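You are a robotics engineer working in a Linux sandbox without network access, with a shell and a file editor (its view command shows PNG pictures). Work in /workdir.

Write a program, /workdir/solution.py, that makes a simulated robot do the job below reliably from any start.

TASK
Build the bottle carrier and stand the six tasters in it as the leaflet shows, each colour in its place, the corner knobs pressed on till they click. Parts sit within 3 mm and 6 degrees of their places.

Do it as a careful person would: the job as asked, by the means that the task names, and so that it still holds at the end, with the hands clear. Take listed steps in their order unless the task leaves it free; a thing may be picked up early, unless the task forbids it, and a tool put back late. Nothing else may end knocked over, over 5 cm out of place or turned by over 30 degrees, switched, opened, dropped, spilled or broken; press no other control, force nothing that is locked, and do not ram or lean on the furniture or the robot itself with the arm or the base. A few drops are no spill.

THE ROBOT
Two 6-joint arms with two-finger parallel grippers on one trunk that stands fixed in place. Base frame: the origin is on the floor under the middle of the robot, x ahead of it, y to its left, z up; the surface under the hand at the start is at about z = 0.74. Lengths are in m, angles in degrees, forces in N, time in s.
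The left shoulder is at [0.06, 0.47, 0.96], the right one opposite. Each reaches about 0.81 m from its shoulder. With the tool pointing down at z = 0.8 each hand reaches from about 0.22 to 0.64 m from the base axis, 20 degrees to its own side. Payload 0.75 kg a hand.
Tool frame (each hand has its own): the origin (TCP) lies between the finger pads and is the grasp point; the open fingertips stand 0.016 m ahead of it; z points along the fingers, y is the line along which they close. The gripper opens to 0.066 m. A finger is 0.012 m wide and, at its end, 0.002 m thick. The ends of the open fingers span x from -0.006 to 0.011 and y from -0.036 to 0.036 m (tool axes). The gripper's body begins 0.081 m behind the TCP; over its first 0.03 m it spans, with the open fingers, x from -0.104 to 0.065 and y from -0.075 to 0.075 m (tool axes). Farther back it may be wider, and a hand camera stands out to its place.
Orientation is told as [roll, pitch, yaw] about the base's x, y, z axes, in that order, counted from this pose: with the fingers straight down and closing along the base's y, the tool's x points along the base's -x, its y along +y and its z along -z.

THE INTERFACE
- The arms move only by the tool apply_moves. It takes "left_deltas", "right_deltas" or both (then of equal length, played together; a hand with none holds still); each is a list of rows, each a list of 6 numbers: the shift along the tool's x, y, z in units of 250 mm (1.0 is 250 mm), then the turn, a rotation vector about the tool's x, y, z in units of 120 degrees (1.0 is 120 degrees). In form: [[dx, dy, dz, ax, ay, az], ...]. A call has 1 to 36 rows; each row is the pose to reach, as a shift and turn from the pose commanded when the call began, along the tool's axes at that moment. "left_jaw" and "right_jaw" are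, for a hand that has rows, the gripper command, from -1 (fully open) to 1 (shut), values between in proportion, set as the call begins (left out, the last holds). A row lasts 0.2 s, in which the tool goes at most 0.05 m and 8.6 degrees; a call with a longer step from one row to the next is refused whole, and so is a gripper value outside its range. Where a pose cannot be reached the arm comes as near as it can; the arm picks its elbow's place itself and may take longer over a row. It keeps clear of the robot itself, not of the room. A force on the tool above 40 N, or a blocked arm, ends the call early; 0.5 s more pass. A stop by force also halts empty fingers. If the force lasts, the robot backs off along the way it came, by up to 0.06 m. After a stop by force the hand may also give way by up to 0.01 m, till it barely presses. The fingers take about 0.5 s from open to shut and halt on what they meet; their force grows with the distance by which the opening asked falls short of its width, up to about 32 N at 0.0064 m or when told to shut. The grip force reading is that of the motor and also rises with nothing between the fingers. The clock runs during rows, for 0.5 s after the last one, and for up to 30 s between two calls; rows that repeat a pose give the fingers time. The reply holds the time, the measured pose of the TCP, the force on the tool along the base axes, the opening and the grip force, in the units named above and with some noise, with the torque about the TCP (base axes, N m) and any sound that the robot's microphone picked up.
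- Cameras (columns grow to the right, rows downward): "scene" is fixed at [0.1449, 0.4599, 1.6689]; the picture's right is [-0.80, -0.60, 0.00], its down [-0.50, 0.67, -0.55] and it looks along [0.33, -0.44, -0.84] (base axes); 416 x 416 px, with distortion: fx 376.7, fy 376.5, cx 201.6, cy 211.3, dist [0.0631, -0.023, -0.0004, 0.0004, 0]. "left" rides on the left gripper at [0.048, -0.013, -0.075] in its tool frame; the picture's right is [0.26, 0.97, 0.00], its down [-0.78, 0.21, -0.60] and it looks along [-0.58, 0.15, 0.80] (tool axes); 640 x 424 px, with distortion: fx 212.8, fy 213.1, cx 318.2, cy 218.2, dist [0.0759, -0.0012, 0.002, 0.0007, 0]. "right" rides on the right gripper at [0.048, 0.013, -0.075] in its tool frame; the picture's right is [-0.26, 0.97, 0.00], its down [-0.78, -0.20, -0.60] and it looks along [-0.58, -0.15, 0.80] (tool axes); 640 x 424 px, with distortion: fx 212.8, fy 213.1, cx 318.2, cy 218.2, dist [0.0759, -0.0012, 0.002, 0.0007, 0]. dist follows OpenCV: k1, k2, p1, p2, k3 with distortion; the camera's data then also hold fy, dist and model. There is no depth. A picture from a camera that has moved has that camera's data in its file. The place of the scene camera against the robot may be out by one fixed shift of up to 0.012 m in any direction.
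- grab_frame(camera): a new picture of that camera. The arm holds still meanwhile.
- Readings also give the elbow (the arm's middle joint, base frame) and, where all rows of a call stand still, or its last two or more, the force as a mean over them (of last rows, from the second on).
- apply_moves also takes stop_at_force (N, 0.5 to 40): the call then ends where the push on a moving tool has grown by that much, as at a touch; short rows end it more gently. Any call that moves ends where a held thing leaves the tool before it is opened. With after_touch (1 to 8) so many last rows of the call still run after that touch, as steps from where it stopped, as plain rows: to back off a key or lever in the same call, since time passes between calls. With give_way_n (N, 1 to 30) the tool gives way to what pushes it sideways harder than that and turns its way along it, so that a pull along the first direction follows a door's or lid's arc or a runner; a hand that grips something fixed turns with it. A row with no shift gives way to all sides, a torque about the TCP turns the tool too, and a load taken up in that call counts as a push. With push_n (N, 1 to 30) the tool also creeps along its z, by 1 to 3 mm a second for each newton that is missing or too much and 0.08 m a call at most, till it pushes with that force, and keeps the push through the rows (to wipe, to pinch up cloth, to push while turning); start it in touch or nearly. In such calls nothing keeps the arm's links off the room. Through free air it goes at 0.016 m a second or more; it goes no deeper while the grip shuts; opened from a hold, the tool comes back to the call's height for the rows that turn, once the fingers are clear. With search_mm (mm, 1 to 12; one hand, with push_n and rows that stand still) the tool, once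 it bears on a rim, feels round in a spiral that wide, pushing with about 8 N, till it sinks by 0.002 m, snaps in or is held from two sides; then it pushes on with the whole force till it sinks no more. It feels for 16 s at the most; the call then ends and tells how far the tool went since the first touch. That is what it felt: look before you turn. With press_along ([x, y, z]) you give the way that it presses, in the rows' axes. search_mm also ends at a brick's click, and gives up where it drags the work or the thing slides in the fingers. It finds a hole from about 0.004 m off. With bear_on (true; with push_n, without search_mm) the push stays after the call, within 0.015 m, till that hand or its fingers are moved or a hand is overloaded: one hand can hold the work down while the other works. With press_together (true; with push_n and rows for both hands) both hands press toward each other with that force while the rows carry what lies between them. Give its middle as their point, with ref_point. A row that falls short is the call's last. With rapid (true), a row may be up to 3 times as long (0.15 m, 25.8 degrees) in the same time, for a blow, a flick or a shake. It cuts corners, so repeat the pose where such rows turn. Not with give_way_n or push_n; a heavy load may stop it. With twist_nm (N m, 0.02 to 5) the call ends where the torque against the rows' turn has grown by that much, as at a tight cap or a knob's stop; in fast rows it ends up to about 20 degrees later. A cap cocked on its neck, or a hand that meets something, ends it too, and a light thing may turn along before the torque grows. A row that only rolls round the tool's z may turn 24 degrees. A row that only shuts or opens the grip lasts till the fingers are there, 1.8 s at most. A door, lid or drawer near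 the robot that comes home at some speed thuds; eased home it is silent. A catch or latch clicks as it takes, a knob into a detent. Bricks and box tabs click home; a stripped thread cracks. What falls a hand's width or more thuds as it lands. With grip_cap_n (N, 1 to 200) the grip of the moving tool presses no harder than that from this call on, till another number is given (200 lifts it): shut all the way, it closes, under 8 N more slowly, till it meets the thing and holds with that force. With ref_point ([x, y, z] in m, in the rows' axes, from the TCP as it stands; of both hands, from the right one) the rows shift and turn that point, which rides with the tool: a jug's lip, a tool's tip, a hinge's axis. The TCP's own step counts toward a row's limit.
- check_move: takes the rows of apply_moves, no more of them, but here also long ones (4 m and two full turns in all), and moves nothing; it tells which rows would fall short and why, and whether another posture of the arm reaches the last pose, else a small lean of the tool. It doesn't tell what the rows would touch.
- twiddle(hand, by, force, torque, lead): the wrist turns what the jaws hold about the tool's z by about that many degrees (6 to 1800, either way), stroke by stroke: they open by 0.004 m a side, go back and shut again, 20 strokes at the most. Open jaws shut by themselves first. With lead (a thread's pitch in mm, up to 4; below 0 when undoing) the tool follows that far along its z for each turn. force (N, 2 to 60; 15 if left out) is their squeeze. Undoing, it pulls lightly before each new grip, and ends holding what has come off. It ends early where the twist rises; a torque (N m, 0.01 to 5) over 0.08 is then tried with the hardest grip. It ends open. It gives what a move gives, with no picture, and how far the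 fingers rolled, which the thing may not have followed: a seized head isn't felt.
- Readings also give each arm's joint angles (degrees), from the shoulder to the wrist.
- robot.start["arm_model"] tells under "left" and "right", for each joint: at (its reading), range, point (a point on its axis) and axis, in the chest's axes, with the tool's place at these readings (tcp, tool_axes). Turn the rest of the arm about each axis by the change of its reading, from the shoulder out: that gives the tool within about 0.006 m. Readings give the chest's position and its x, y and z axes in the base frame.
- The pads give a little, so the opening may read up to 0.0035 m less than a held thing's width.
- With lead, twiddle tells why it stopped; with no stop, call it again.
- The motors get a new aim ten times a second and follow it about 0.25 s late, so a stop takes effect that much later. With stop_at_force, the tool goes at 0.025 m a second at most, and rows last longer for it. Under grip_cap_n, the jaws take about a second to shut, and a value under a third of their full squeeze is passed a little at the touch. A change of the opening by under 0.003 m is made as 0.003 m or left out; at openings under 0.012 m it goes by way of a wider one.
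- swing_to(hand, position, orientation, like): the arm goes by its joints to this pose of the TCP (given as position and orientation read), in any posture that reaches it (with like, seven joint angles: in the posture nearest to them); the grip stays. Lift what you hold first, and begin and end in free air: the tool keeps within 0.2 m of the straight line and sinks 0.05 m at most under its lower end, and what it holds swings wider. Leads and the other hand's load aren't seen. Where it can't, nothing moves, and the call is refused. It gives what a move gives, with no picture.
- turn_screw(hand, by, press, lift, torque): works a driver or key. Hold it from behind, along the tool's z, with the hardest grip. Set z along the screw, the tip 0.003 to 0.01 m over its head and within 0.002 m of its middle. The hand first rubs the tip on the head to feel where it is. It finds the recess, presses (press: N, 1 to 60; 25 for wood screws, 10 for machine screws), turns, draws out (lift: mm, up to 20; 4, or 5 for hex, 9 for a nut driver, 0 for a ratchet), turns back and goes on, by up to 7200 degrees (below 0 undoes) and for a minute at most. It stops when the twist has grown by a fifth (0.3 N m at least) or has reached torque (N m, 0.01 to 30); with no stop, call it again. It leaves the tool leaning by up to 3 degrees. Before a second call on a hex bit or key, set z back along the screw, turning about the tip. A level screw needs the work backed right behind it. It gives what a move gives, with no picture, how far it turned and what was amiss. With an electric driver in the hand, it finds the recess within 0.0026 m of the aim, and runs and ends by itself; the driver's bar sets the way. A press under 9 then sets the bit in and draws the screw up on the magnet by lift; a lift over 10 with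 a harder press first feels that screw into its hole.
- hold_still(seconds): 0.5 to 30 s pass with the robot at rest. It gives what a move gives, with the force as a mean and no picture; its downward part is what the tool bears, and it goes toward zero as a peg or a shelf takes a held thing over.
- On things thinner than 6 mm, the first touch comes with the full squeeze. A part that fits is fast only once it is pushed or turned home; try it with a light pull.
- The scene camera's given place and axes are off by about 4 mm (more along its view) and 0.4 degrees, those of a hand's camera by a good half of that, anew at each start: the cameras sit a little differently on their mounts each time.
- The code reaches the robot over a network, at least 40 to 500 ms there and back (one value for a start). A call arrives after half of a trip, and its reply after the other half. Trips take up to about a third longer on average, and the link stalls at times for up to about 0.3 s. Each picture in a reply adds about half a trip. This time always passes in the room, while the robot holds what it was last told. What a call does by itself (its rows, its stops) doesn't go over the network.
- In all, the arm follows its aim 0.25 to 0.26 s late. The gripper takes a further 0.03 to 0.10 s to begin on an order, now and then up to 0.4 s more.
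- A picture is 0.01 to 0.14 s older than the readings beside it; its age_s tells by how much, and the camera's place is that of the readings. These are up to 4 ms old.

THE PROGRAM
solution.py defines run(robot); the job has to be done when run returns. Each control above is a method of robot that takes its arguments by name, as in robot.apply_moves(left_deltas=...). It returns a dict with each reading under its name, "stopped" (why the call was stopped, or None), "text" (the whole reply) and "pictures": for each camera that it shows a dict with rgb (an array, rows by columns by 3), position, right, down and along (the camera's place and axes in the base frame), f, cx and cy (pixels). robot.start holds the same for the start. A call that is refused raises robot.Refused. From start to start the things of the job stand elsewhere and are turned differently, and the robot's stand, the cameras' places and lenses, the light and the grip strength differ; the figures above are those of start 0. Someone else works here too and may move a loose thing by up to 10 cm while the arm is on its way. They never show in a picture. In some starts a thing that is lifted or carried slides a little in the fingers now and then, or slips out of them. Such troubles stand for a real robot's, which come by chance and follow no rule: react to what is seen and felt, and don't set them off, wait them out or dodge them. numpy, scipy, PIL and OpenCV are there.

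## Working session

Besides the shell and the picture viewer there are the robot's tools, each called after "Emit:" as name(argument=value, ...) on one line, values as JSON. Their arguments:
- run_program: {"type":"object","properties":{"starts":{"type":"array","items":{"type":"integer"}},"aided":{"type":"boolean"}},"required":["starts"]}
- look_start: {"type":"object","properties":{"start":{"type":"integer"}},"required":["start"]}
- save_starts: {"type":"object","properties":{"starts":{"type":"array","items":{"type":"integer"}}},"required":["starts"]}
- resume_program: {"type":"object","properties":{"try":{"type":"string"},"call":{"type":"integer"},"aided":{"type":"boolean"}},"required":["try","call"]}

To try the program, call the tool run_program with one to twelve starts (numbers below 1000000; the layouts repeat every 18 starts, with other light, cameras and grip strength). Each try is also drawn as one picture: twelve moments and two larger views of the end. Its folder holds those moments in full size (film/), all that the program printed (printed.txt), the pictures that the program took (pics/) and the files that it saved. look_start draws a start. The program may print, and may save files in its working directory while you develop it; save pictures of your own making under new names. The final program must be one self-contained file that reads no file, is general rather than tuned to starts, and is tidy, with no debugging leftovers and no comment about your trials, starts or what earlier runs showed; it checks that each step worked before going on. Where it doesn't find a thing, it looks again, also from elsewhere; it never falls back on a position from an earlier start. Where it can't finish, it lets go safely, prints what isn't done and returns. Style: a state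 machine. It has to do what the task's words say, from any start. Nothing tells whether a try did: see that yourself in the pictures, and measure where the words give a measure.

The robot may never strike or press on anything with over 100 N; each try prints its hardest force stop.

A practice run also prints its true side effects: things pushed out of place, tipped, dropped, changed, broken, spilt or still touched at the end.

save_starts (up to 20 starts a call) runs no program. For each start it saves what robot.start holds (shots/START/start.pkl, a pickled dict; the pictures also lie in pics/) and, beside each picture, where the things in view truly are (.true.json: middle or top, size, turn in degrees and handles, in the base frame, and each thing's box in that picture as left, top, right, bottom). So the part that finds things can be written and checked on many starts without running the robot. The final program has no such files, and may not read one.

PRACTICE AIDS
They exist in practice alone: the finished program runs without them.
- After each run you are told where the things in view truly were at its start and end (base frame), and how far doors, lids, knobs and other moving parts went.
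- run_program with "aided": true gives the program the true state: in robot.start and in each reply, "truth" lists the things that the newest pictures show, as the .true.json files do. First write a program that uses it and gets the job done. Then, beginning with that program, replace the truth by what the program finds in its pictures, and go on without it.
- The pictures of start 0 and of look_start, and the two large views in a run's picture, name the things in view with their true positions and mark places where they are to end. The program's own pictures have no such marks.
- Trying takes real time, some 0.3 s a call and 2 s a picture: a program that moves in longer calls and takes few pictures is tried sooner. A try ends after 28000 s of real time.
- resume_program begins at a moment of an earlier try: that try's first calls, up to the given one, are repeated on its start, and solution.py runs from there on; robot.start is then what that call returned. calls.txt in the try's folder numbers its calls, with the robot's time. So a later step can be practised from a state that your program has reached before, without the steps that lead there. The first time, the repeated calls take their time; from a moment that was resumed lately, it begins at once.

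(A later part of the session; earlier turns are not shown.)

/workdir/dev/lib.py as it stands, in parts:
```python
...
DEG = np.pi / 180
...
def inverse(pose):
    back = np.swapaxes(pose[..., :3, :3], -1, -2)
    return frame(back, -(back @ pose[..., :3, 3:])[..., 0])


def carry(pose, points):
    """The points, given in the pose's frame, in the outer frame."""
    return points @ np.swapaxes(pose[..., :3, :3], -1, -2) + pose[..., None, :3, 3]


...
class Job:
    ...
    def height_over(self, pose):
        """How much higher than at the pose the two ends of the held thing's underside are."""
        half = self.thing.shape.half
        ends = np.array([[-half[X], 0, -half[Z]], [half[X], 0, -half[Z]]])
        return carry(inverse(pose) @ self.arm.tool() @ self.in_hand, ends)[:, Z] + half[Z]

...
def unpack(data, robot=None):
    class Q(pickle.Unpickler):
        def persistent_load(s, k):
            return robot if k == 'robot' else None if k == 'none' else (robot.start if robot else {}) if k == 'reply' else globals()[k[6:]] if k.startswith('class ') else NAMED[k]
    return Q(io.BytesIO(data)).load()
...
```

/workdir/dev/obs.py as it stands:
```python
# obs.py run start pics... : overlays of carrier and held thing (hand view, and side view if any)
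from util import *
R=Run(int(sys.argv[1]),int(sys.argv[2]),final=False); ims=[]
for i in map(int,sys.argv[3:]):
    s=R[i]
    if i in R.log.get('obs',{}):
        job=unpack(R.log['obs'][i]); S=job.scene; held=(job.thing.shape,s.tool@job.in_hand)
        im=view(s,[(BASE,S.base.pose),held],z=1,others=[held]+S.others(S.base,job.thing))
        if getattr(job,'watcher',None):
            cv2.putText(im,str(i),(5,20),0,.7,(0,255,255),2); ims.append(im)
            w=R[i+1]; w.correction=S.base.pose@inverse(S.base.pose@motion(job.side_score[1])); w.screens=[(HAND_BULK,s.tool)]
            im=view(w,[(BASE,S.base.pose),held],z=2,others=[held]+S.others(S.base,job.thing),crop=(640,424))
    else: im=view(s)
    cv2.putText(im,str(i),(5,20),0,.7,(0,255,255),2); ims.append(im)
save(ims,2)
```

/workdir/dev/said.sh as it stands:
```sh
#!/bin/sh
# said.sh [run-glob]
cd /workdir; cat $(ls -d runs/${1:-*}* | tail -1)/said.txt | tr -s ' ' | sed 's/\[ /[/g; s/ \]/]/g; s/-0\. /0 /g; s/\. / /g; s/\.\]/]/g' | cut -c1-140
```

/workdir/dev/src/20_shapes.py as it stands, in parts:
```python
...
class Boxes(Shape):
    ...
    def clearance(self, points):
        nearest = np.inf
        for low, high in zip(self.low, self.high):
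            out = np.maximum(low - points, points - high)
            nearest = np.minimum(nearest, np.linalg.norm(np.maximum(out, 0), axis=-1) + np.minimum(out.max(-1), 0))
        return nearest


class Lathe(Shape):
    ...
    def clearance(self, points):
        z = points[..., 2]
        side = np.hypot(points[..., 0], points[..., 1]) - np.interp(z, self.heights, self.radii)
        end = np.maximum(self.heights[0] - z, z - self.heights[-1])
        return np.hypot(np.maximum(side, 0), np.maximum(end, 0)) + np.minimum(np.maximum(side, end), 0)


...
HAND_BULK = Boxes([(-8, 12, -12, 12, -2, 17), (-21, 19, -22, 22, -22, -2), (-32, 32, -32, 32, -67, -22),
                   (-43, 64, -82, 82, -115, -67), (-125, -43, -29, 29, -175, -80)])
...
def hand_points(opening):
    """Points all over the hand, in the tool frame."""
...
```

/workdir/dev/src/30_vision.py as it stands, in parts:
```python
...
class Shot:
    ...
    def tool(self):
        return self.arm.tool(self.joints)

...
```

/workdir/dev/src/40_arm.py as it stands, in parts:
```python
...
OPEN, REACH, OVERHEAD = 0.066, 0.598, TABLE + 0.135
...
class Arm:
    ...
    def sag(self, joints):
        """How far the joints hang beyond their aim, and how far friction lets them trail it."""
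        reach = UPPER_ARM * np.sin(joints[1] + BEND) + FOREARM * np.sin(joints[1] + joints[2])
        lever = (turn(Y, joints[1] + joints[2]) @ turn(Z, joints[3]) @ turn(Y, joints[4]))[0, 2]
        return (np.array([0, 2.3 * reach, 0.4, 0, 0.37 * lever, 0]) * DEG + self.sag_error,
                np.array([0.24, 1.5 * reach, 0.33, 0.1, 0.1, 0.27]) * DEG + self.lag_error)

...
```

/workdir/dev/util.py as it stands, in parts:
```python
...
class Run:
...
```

```bash
cd /workdir; export OMP_NUM_THREADS=1; python dev/obs.py 37 25 101 151; cat > dev/b1.py <<'E'
from util import *
R=Run(37,25,final=False)
for k in (99,101,137,139,143,151):
    job=unpack(R.log['obs'][k]); a=job.left; w=job.right
    print(k,(a.joints/DEG).round(1),'miss',((a.joints-a.aim-a.sag(a.joints)[0])/DEG).round(2),'w',(w.joints/DEG).round(1), 'clear %.0f'%(1e3*HAND_BULK.clearance(carry(inverse(a.tool())@w.tool(),hand_points(OPEN))).min()))
print(a.sag(a.joints)[0]/DEG,a.sag(a.joints)[1]/DEG,a.tool(),w.tool())
E
python dev/b1.py
```

```text
99 [-42.7  48.8  47.8  -8.3  72.6  54.1] miss [-0.05  0.17  0.33  0.22  0.    0.09] w [ 64.8  20.  109.7 -85.   28.  110.7] clear 72
101 [-42.6  50.   47.5  -8.4  72.5  54.1] miss [-0.03 -0.57  0.02  0.16 -0.06  0.  ] w [ 64.8  20.  109.7 -85.   28.  110.7] clear 69
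137 [-43.4  53.1  44.4  -5.9  74.3  53.1] miss [-0.06 -0.43  0.1  -0.01  0.   -0.03] w [ 64.8  20.  109.7 -85.   28.  110.7] clear 59
139 [-43.4  55.1  47.7  -6.4  68.8  54.2] miss [-0.04 -0.63 -0.44 -0.01  0.77  0.05] w [ 64.8  20.  109.7 -85.   28.  110.7] clear 52
143 [-43.3  55.3  47.5  -6.7  68.9  54.4] miss [-0.03 -0.52 -0.39  0.06  0.68 -0.16] w [ 64.8  20.  109.7 -85.   28.  110.7] clear 53
151 [-43.3  55.2  47.8  -7.1  68.1  54.7] miss [ 0.01 -0.67 -0.05 -0.18 -0.04 -0.01] w [ 64.8  20.  109.7 -85.   28.  110.7] clear 53
[-0.01  1.97  0.42  0.1   0.05  0.08] [0.28 0.6  0.18 0.19 0.07 0.21] [[ 0.07  1.   -0.01  0.48]
 [ 0.98 -0.07 -0.18  0.05]
 [-0.18  0.   -0.98  0.82]
 [ 0.    0.    0.    1.  ]] [[-0.52 -0.5   0.69  0.36]
 [-0.3   0.86  0.4  -0.04]
 [-0.8   0.   -0.6   0.91]
 [ 0.    0.    0.    1.  ]]
```

View /workdir/v/a.png

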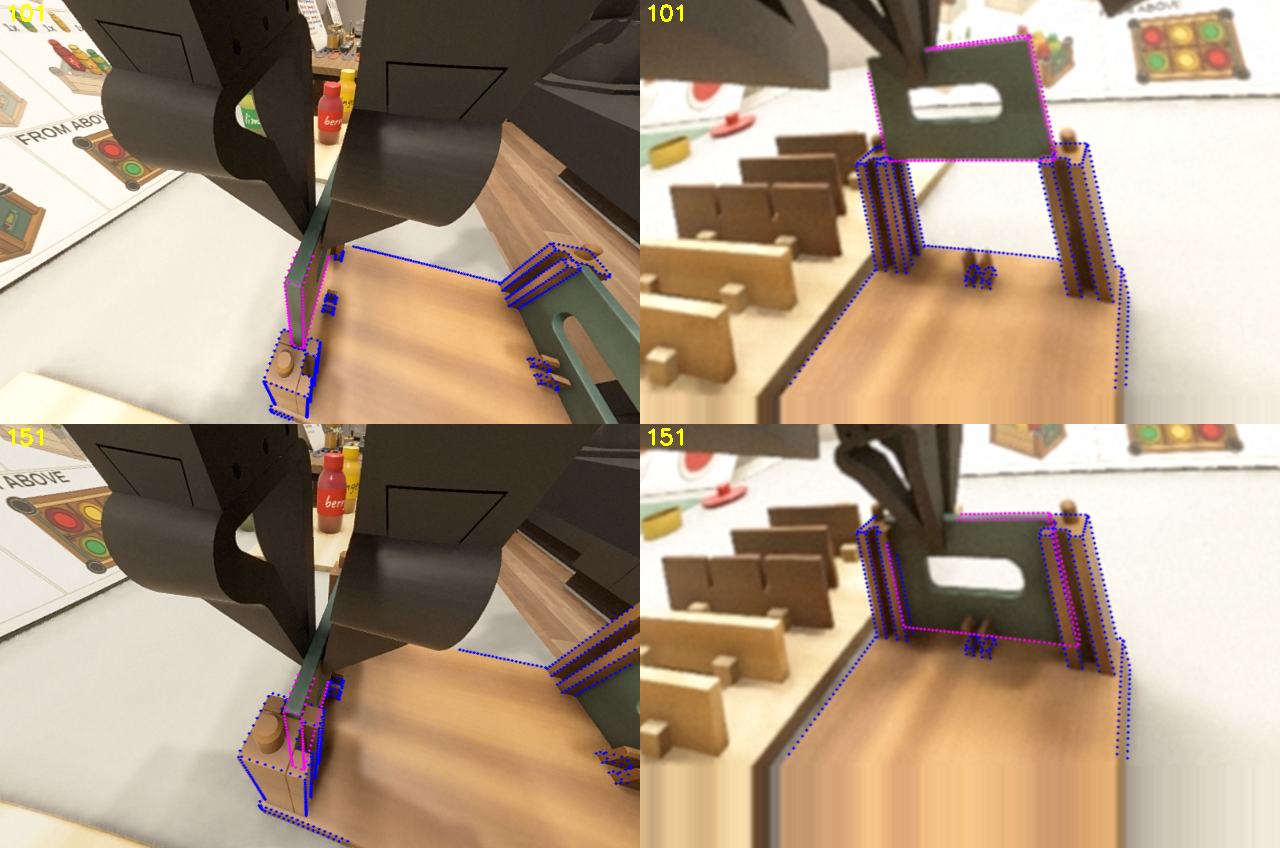

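```bash
cd /workdir; export OMP_NUM_THREADS=1; cat > dev/b2.py <<'E'
from util import *
for n,st in ((37,25),(37,21),(37,23),(37,29),(33,18),(36,22)):
    R=Run(n,st,final=False); out=[]
    for m in R.log['marks']:
        if m[1]=='dip' and m[2] in R.log['obs']:
            j0=unpack(m[3])[0]; j=unpack(R.log['obs'][m[2]]); a=j.arm
            if a.side!='left': continue
            sag,lag=a.sag(a.joints)
            out.append('%.2f/%.2f/%.2f:%.0f'%((a.joints-a.aim-sag)[1]/DEG,a.sag_error[1]/DEG,a.lag_error[1]/DEG,j.height_over(j.entry).mean()*1e3))
    print(n,st,' '.join(out))
E
python dev/b2.py; dev/said.sh 037_start21 | grep -v find_again | grep -A1 -B1 'dip slat' | grep pic | grep -v dip | cut -c1-120
```

```text
37 25 -0.10/0.04/0.03:-8 -0.57/0.30/-0.10:-2 -0.81/0.44/-0.17:-2 -0.75/0.44/-0.17:0 -0.65/0.50/-0.20:-3 -1.03/0.63/-0.26:0 -0.51/0.65/-0.26:-4 -0.38/0.33/-0.09:-5 -0.63/0.40/-0.13:-5 -0.35/0.33/-0.06:-8 -0.06/0.34/-0.04:-10 -0.26/0.36/-0.05:-9 -0.02/0.26/0.01:-9 -0.42/0.46/-0.07:-6
37 21 -0.28/0.06/-0.06:-8 -0.18/0.16/-0.05:-8 -0.24/0.07/-0.01:-8 -0.00/0.03/0.03:-7 -0.11/0.07/0.01:-7 -0.99/0.03/0.01:1 -0.17/0.09/-0.02:-8 -1.16/0.07/0.01:1 -1.01/0.08/0.01:1 -0.07/0.12/-0.01:-7 -0.01/0.03/0.02:-10 0.13/-0.03/0.05:-10 -0.02/0.03/0.04:-10
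37 23 -0.14/0.06/-0.04:-8 0.08/0.00/0.03:-10 -0.02/0.14/-0.02:-9 -0.17/0.12/0.00:-9 -0.32/0.22/-0.02:-7 -0.15/0.21/-0.04:-7 0.17/0.13/-0.04:-11 -0.09/0.09/0.01:-9 -0.25/0.12/0.01:-8
37 29 -0.28/0.12/0.02:-7 -0.02/0.09/-0.00:-7 -0.28/0.08/0.01:-8 -0.41/0.08/0.04:-6 -0.19/0.24/-0.00:-6 -0.27/0.14/0.05:-7 -0.09/0.16/0.04:-8 -0.30/0.15/0.05:-6 -0.24/0.10/0.06:-9 0.03/0.15/0.05:-10
33 18 -0.20/0.03/0.01:-7 -0.42/0.17/0.01:-6 -0.35/0.17/0.03:-8 -0.32/0.10/0.04:-6 -0.29/0.07/-0.04:-5 -0.13/0.09/-0.02:-9 -0.29/0.15/-0.04:-9 0.00/0.03/0.01:-8 0.08/0.06/0.02:-10 -0.60/-0.01/0.02:-6
36 22 -0.17/0.04/-0.02:-9 -0.75/0.08/-0.00:-3 -0.20/0.17/-0.01:-7 -0.55/0.18/0.00:-7 -0.20/0.07/0.09:-9 -0.39/0.27/-0.01:-11 -0.60/0.35/-0.02:-6 -0.24/0.33/0.01:-9 -0.38/0.28/0.04:-6 -0.06/0.13/0.14:-9 -0.00/0.16/-0.02:-13 0.00/0.18/-0.04:-8
 pic76 n198 [0.9 1.6 68.6 0.5 -0.2 -0.1] W0.78 B0.79 [0.4 -0.2 0] H0.88 F -2.1 T dz0 t1
 pic78 n201 [-0.5 -0.8 52.7 -0.7 1 -0] W0.79 B0.68 [-0.3 -0.2 0.1] H0.85 F -1.3 T dz-0 t1
 pic90 n232 [2.2 2.3 70.6 0.8 -0.9 0.1] W0.88 B0.80 [-0.1 -0.1 -0.1] H0.90 F -2.9 T dz2 t2
 pic92 n235 [0.8 -0.4 53 -0.6 -3.8 0.2] W0.88 B0.80 [-0.3 -0.3 -0] H0.89 [-0.4 1.8 -4.5] F -0.9 T dz2 t4
 pic96 n242 [2.8 2.8 72.5 0.7 -1.2 0.4] W0.88 B0.83 [0 -0.3 -0.2] H0.88 F -1.0 T dz1 t2
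 pic98 n245 [0 0.2 52.9 -0.6 -1.2 0.2] W0.87 B0.80 [-0.7 -0.8 0.1] H0.82 [0.2 1.3 -1.7] F 0.4 T dz1 t2
 pic110 n278 [1.6 1.7 39.3 0.6 -0.3 -0.5] W0.77 B0.83 [0.6 -0.3 0.7] H0.86 F -3.2 T dz0 t1
 pic112 n281 [2 2.4 30.8 0.3 0.4 -0.5] W0.79 B0.86 [-1.1 -0.4 -0.1] H0.88 F 6.5 T dz1 t1
 pic116 n293 [1.4 1.9 40.8 0.9 -0.6 -0.1] W0.76 B0.83 [0.1 0 0.1] H0.85 F -2.0 T dz0 t2
 pic118 n296 [-0.6 -0.8 22.6 -0.3 0.5 -0.1] W0.78 B0.79 [0.1 -0.4 -0] H0.81 F -1.0 T dz-0 t0
 pic132 n347 [2.9 2.5 42.6 1.3 -0.9 -0.1] W0.83 B0.81 [-0.1 -0.1 0] H0.88 F -0.5 T dz1 t2
 pic134 n350 [1.9 2.4 31.4 0.5 0.2 -0] W0.85 B0.81 [0 -0.6 -0] H0.85 F 7.2 T dz0 t1
 pic138 n366 [3.5 3.4 44.6 1.1 -1.3 -0] W0.84 B0.79 [0 -0.2 -0] H0.90 F -0.6 T dz1 t2
 pic140 n369 [2 2.6 30.8 -0.2 0.2 0.1] W0.85 B0.80 [-0.1 -0.5 -0.1] H0.88 F 8.4 T dz1 t0
 pic144 n382 [3.7 2.8 42.7 1.1 -1.2 0.2] W0.84 B0.79 [-0.4 0.2 -0.1] H0.87 F -2.0 T dz1 t2
 pic146 n385 [0.4 0.1 23.1 -0.1 -2.6 0.3] W0.85 B0.85 [0 -1.6 -0.2] H0.81 [0 2.9 -3.4] F -0.8 T dz-1 t3
```

```bash
cd /workdir; ls; ls dev dev/src; wc -l dev/src/*.py
```

```text
__pycache__
dev
pics
runs
shots
solution.py
start0
v
dev:
_state.py
a1.py
a2.py
a3.py
a4.py
a5.py
a6.py
a7.py
a8.py
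a9.py
arm.py
b1.py
b2.py
build.sh
c1.py
c2.py
carve.py
e1.py
e2.py
ed.py
f1.py
f2.py
f3.py
f4.py
fits2.pkl
g.npy
hook.py
k1.py
k2.py
k3.py
k4.py
k5.py
k6.py
kin.py
lib.py
m1.py
m2.py
m3.py
mk.py
o1.py
obs.py
plot.py
r1.py
r2.py
rackshots.pkl
retry.py
s1.py
s2.py
s3.py
said.sh
show.py
slides.py
src
stat.py
stuck10.pkl
stuck9.pkl
t1.py
t2.py
t3.py
t4.py
t5.py
t6.py
t7.py
t8.py
t9.py
t_a.py
t_b.py
t_base.py
t_bevel.py
t_c.py
t_fb.py
t_find.py
t_hand.py
t_knob.py
t_plan.py
t_plan2.py
t_stuck.py
util.py
v1.py
v_knob.py
vis.py
w0.pkl
w1.pkl
w10.pkl
w11.pkl
w13.pkl
w14.pkl
w15.pkl
w16.pkl
w17.pkl
w2.pkl
w3.pkl
w4.pkl
w5.pkl
w6.pkl
w7.pkl
w8.pkl
w9.pkl
x_all.py
x_boards.py
x_drag.py
x_knob.py
x_peck.py
x_r.py
x_survey.py

dev/src:
10_geometry.py
20_shapes.py
30_vision.py
40_arm.py
50_calibration.py
60_finding.py
70_planning.py
80_job.py
  106 dev/src/10_geometry.py
  223 dev/src/20_shapes.py
  219 dev/src/30_vision.py
  266 dev/src/40_arm.py
   70 dev/src/50_calibration.py
  241 dev/src/60_finding.py
  326 dev/src/70_planning.py
  503 dev/src/80_job.py
 1954 total
```

```bash
cd /workdir/dev/src; cat 10_geometry.py 20_shapes.py
```

```text
"""Builds the bottle carrier and stands the six tasters in it.

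Everything is found with the hand cameras, by fitting the edges of shape models to the pictures.
The carrier's base serves as the gauge on which each arm learns the errors of its own readings.
Poses are 4 x 4 matrices in the base frame; lengths are in m and angles in rad.
"""
from collections import namedtuple
from copy import copy
from functools import cache, cached_property
from itertools import product

import cv2
import numpy as np
from scipy import ndimage
from scipy.optimize import least_squares
from scipy.spatial.transform import Rotation

MM = 1e-3
DEG = np.pi / 180
TABLE = 0.74
X, Y, Z = 0, 1, 2
UP = np.array([0.0, 0.0, 1.0])
CHANCE = np.random.default_rng(0)


class Trouble(Exception):
    """A step did not work out."""


# ---------------------------------------------------------------- poses

def frame(rotation=np.eye(3), position=(0, 0, 0)):
    rotation, position = np.asarray(rotation, float), np.asarray(position, float)
    pose = np.zeros(np.broadcast_shapes(rotation.shape[:-2], position.shape[:-1]) + (4, 4))
    pose[..., :3, :3], pose[..., :3, 3], pose[..., 3, 3] = rotation, position, 1
    return pose


def shift(x=0, y=0, z=0):
    return frame(position=np.stack(np.broadcast_arrays(x, y, z), -1))


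def turn(axis, angle):
    pose = frame(position=np.zeros(np.shape(angle) + (3,)))
    i, j = (axis + 1) % 3, (axis + 2) % 3
    pose[..., i, i] = pose[..., j, j] = np.cos(angle)
    pose[..., j, i], pose[..., i, j] = np.sin(angle), -np.sin(angle)
    return pose


def inverse(pose):
    back = np.swapaxes(pose[..., :3, :3], -1, -2)
    return frame(back, -(back @ pose[..., :3, 3:])[..., 0])


def carry(pose, points):
    """The points, given in the pose's frame, in the outer frame."""
    return points @ np.swapaxes(pose[..., :3, :3], -1, -2) + pose[..., None, :3, 3]


def motion(vector):
    """The pose for a shift and a rotation vector."""
    vector = np.array(vector, float)
    return frame(Rotation.from_rotvec(vector[..., 3:]).as_matrix(), vector[..., :3])


def gap(start, end):
    """Shift and rotation vector from one pose to another, in the axes of the first."""
    step = inverse(start) @ end
    return np.concatenate([step[..., :3, 3], Rotation.from_matrix(step[..., :3, :3]).as_rotvec()], -1)


def unit(vector):
    return vector / np.maximum(np.linalg.norm(vector, axis=-1, keepdims=True), 1e-12)


def along(axis, position):
    """A pose at the position whose z is the given axis."""
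    axis = unit(np.asarray(axis, float))
    first = unit(np.cross(np.eye(3)[np.abs(axis).argmin()], axis))
    return frame(np.column_stack([first, np.cross(axis, first), axis]), position)


def on_table(x, y, yaw=0):
    return shift(x, y, TABLE) @ turn(Z, yaw)


def heading(pose):
    return np.arctan2(pose[1, 0], pose[0, 0])


def upright(pose):
    return pose[Z, Z] > np.cos(10 * DEG)


def distance(first, second):
    return np.linalg.norm(first[..., :3, 3] - second[..., :3, 3], axis=-1)


def spread(shifts, turns):
    """Six standard deviations from mm and degrees, each given as one number or three."""
    return np.r_[np.broadcast_to(shifts, 3) * MM, np.broadcast_to(turns, 3) * DEG]


DOWN = turn(Y, np.pi)


# ---------------------------------------------------------------- shapes

class Shape:
    def play(self, points):
        """How far these points of its edges may truly be from where the shape has them."""
        return np.zeros(len(points))


class Boxes(Shape):
    """A solid made of boxes, each given as (x0, x1, y0, y1, z0, z1) in mm."""

    def __init__(self, boxes):
        self.low, self.high = np.sort(np.reshape(boxes, (-1, 3, 2)) * MM).transpose(2, 0, 1)
        self.half = self.high.max(0)
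        self.radius = np.linalg.norm(np.maximum(-self.low, self.high), axis=1).max()

    @cached_property
    def edges(self):
        points, tangents = [], []
        for low, high, (a, u, v) in ((l, h, e) for l, h in zip(self.low, self.high)
                                     for e in product(range(3), (0, 1), (0, 1))):
            b, c = (a + 1) % 3, (a + 2) % 3
            count = max(1, round((high[a] - low[a]) / (2.5 * MM)))
            share = np.zeros((count, 3))
            share[:, a], share[:, b], share[:, c] = (np.arange(count) + 0.5) / count, u, v
            line = low + share * (high - low)
            probes = [0.2 * MM * (i * np.eye(3)[b] + j * np.eye(3)[c]) for i in (-1, 1) for j in (-1, 1)]
            line = line[sum(self.clearance(line + probe) < 0 for probe in probes) == 1]
            points.append(line)
            tangents.append(np.tile(np.eye(3)[a], (len(line), 1)))
        return np.vstack(points), np.vstack(tangents)

    @property
    def skin(self):
        return self.edges[0][::3]

    def outline(self, eye):
        """Points and tangents of the edges that may show from the eye."""
        return self.edges

    def hides(self, points, eye):
        way = eye - points
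        way = np.where(np.abs(way) < 1e-9, 1e-9, way)[:, None]
        first = (self.low + 0.05 * MM - points[:, None]) / way
        last = (self.high - 0.05 * MM - points[:, None]) / way
        enter, leave = np.minimum(first, last).max(2), np.maximum(first, last).min(2)
        return ((enter < leave) & (leave > 0) & (enter < 1)).any(1)

    def clearance(self, points):
        nearest = np.inf
        for low, high in zip(self.low, self.high):
            out = np.maximum(low - points, points - high)
            nearest = np.minimum(nearest, np.linalg.norm(np.maximum(out, 0), axis=-1) + np.minimum(out.max(-1), 0))
        return nearest


class Lathe(Shape):
    """A solid turned about z, given as (radius, z, whether that ring shows as a line) in mm, bottom first."""

    def __init__(self, rings):
        radii, heights, lines = np.transpose(rings)
        self.radii, self.heights, self.lines = radii * MM, heights * MM, lines > 0
        self.half = np.array([self.radii.max(), self.radii.max(), self.heights[-1]])
        self.radius = np.hypot(self.radii, self.heights).max()

    @cached_property
    def plain(self):
        """The same solid, showing its silhouette only."""
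        return Lathe(np.transpose([self.radii / MM, self.heights / MM, 0 * self.radii]))

    @cached_property
    def skin(self):
        angle, z = np.meshgrid(np.arange(12) * 30 * DEG, np.linspace(self.heights[0], self.heights[-1], 9))
        r = np.interp(z, self.heights, self.radii)
        return np.stack([r * np.cos(angle), r * np.sin(angle), z], -1).reshape(-1, 3)

    def outline(self, eye):
        """Points and tangents of the silhouette and of the rings that may show from the eye."""
        r, z = self.radii, self.heights
        dr, dz = np.diff(r), np.diff(z)
        bearing, away = np.arctan2(eye[1], eye[0]), np.hypot(eye[0], eye[1]) + 1e-9
        limit = (r[:-1] + dr * (eye[2] - z[:-1]) / dz) / away
        points, tangents = [], []
        for i in np.flatnonzero(np.abs(limit) < 1):
            count = max(1, round(np.hypot(dr[i], dz[i]) / (2 * MM)))
            for angle in bearing + np.arccos(limit[i]) * np.array([-1, 1]):
                out = np.array([np.cos(angle), np.sin(angle), 0])
                step = dr[i] * out + dz[i] * UP
                points.append(r[i] * out + z[i] * UP + np.outer((np.arange(count) + 0.5) / count, step))
                tangents.append(np.tile(unit(step), (count, 1)))
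        limit = np.r_[2 * np.sign(eye[2] - z[0]), limit, 2 * np.sign(z[-1] - eye[2])]
        for i in range(len(r)):
            angle = np.linspace(0, 2 * np.pi, round(np.pi * r[i] / MM), endpoint=False)
            if not self.lines[i]:
                facing = np.cos(angle - bearing)
                angle = angle[(facing > limit[i]) != (facing > limit[i + 1])]
            out = np.column_stack([np.cos(angle), np.sin(angle), 0 * angle])
            points.append(r[i] * out + z[i] * UP)
            tangents.append(np.cross(UP, out))
        return np.vstack(points), np.vstack(tangents)

    def hides(self, points, eye):
        way = unit(eye - points)
        middle = -(points * way).sum(1, keepdims=True)
        steps = np.maximum(middle + np.linspace(-self.radius, self.radius, 48), 0)
        return (self.clearance(points[:, None] + steps[..., None] * way[:, None]) < -0.15 * MM).any(1)

    def clearance(self, points):
        z = points[..., 2]
        side = np.hypot(points[..., 0], points[..., 1]) - np.interp(z, self.heights, self.radii)
        end = np.maximum(self.heights[0] - z, z - self.heights[-1])
        return np.hypot(np.maximum(side, 0), np.maximum(end, 0)) + np.minimum(np.maximum(side, end), 0)


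class Group(Shape):
    """Several shapes that move as one, each given with its pose; the others sit loosely in the first."""

    def __init__(self, members):
        self.members = members
        self.skin = np.vstack([carry(pose, shape.skin) for shape, pose in members])

    def outline(self, eye):
        parts = [(shape.outline(carry(inverse(pose), eye[None])[0]), pose) for shape, pose in self.members]
        return (np.vstack([carry(pose, points) for (points, _), pose in parts]),
                np.vstack([tangents @ pose[:3, :3].T for (_, tangents), pose in parts]))

    def hides(self, points, eye):
        return hidden(points, eye, self.members)

    def play(self, points):
        shape, pose = self.members[0]
        return np.where(shape.clearance(carry(inverse(pose), points)) > 0.15 * MM, 0.8 * MM, 0)


def hidden(points, eye, solids):
    """Which of the points one of the solids, each given with its pose, hides from the eye."""
    covered = np.zeros(len(points), bool)
    for shape, pose in solids:
        local, origin = carry(inverse(pose), points), carry(inverse(pose), eye[None])[0]
        passing = np.linalg.norm(np.cross(unit(local - origin), origin), axis=1) < shape.radius
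        covered[passing] |= shape.hides(local[passing], origin)
    return covered


class Wires(Shape):
    """Straight edges, each given by its two ends."""

    def __init__(self, ends):
        self.edges = (np.vstack([np.linspace(a, b, 24) for a, b in ends]),
                      np.repeat(unit(ends[:, 1] - ends[:, 0]), 24, axis=0))

    def outline(self, eye):
        return self.edges

    def hides(self, points, eye):
        return np.zeros(len(points), bool)


def mirrored(*boxes):
    """The boxes in all four quadrants."""
    return [(i * x0, i * x1, j * y0, j * y1, z0, z1)
            for x0, x1, y0, y1, z0, z1 in boxes for i in (-1, 1) for j in (-1, 1)]


def plank(length, thickness, height):
    return -length / 2, length / 2, -thickness / 2, thickness / 2, -height / 2, height / 2


# The origins of base, tray and rack lie on the table under their middles; the parts have theirs in their middle.
FLOOR, POST_TOP = 13.7 * MM, 74 * MM
BASE = Boxes([(-93, 93, -66.5, 66.5, 0, 13.5)] + mirrored(
    (76.35, 90.7, 49.8, 64.2, 13.5, 74), (70.8, 76.35, 57.9, 64.2, 13.5, 74),
    (84.4, 90.7, 44.2, 49.8, 13.5, 74), (70.8, 77, 44.2, 50.5, 13.5, 74), (68, 76.5, 2.2, 6.6, 13.5, 18)))
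POSTS = shift(*np.array(list(product((-80.7, 80.7), (-54.2, 54.2)))).T * MM)
PEG = Lathe([(4, 0, 1), (4, 10, 1)])
SLAT = Boxes([plank(151, 6, 30)])
END_BOARD = Boxes([plank(98, 6, 60)])
LONG_DIVIDER = Boxes([(-76.5, 76.5, -2, 2, -22, 0), (-76.5, -29, -2, 2, 0, 22), (-23.5, 23.5, -2, 2, 0, 22),
                      (29, 76.5, -2, 2, 0, 22)])
SHORT_DIVIDER = Boxes([(-50, 50, -2, 2, 0, 22), (-50, -2.7, -2, 2, -22, 0), (2.7, 50, -2, 2, -22, 0)])
KNOB = Lathe([(13.8, -8, 1), (13.8, 4, 0), (10.4, 8, 1)])
BOTTLE = Lathe([(20, -48, 1), (22, -45, 0), (22, -22, 1), (22, 11, 1), (21, 17, 0), (18, 25, 0), (12.5, 33.4, 0),
                (13.3, 33.5, 1), (13.3, 48, 1)])
TRAY = Boxes([(-124.5, 124.5, -119.5, 119.5, 0, 10)])
RACK = Boxes([(-95, 95, -164, 164, 0, 10)])
SHAPES = {"slat": SLAT, "long divider": LONG_DIVIDER, "short divider": SHORT_DIVIDER, "end board": END_BOARD,
          "knob": KNOB, "red bottle": BOTTLE, "yellow bottle": BOTTLE, "green bottle": BOTTLE,
          "base": BASE, "tray": TRAY, "rack": RACK}
RACKED = [(name, shift(y=36 * MM * (place - 4), z=RACK.half[Z] + SHAPES[name].half[Z])) for place, name in enumerate(
    4 * ["slat"] + ["long divider"] + 2 * ["short divider"] + 2 * ["end board"])]

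# Finger corners as (x, y beyond half the opening, z) in the tool frame; each group is convex.
FINGER = [np.array(corners) * MM for corners in (
    [(x, y, 15.5) for x in (0.8, 8.7) for y in (0.2, 2.3)]
    + [(x, y, z) for x, z in ((-26, -50), (-26, -55), (20, -42)) for y in (6, 25)],
    [(x, y, z) for x, z in ((20, -40), (26, -43), (28, -48), (27, -54), (22, -60), (-20, -55)) for y in (6, 25.5)],
    [(x, y, z) for x, z in ((22, -58), (28, -73), (28, -80), (-20, -80), (-20, -55)) for y in (7, 25)])]
FINGER_EDGES = np.array([[(9.28, 3.36, 14), (15.91, 16.6, -18)], [(-2.14, 0.21, 13.5), (-23.07, 6, -45)]]) * MM
# The bulk of a hand that holds a board, as another camera sees it.
HAND_BULK = Boxes([(-8, 12, -12, 12, -2, 17), (-21, 19, -22, 22, -22, -2), (-32, 32, -32, 32, -67, -22),
                   (-43, 64, -82, 82, -115, -67), (-125, -43, -29, 29, -175, -80)])
# The middle of the pads, where a thing is held.
PAD = shift(4.3 * MM, 0, 9 * MM)


def shell(back, front, half_width, heights):
    """Points on the underside and the walls of a block, too close together for a bottle's cap to pass between."""
    xs, ys = (np.linspace(a, b, int((b - a) / 21) + 2) for a, b in ((back, front), (-half_width, half_width)))
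    return [(x, y, z) for x, y, z in product(xs, ys, heights)
            if z == heights[0] or x in (back, front) or abs(y) == half_width]


@cache
def hand_points(opening):
    """Points all over the hand, in the tool frame."""
    sections = ((15.5, 0.8, 8.7, 2.3), (8, -3, 9.5, 5), (0, -6, 10, 8), (-10, -13, 14, 13), (-20, -19, 17, 18),
                (-32, -23, 21, 23), (-44, -27, 27, 28), (-58, -31, 31, 28))
    fingers = [(x, side * (opening / 2 / MM + y), z) for z, back, front, thick in sections for side in (-1, 1)
               for x in np.linspace(back, front, 3) for y in (thick / 4, thick)]
    rail, camera = shell(-43, 39, 82, (-67, -92, -115)), shell(44, 64, 38, (-68, -92, -115))
    motor, wrist = shell(-125, -63, 29, (-90, -118, -146, -175)), shell(-30, 30, 30, (-145, -175, -205, -235))
    return np.array(fingers + rail + camera + motor + wrist) * MM
```

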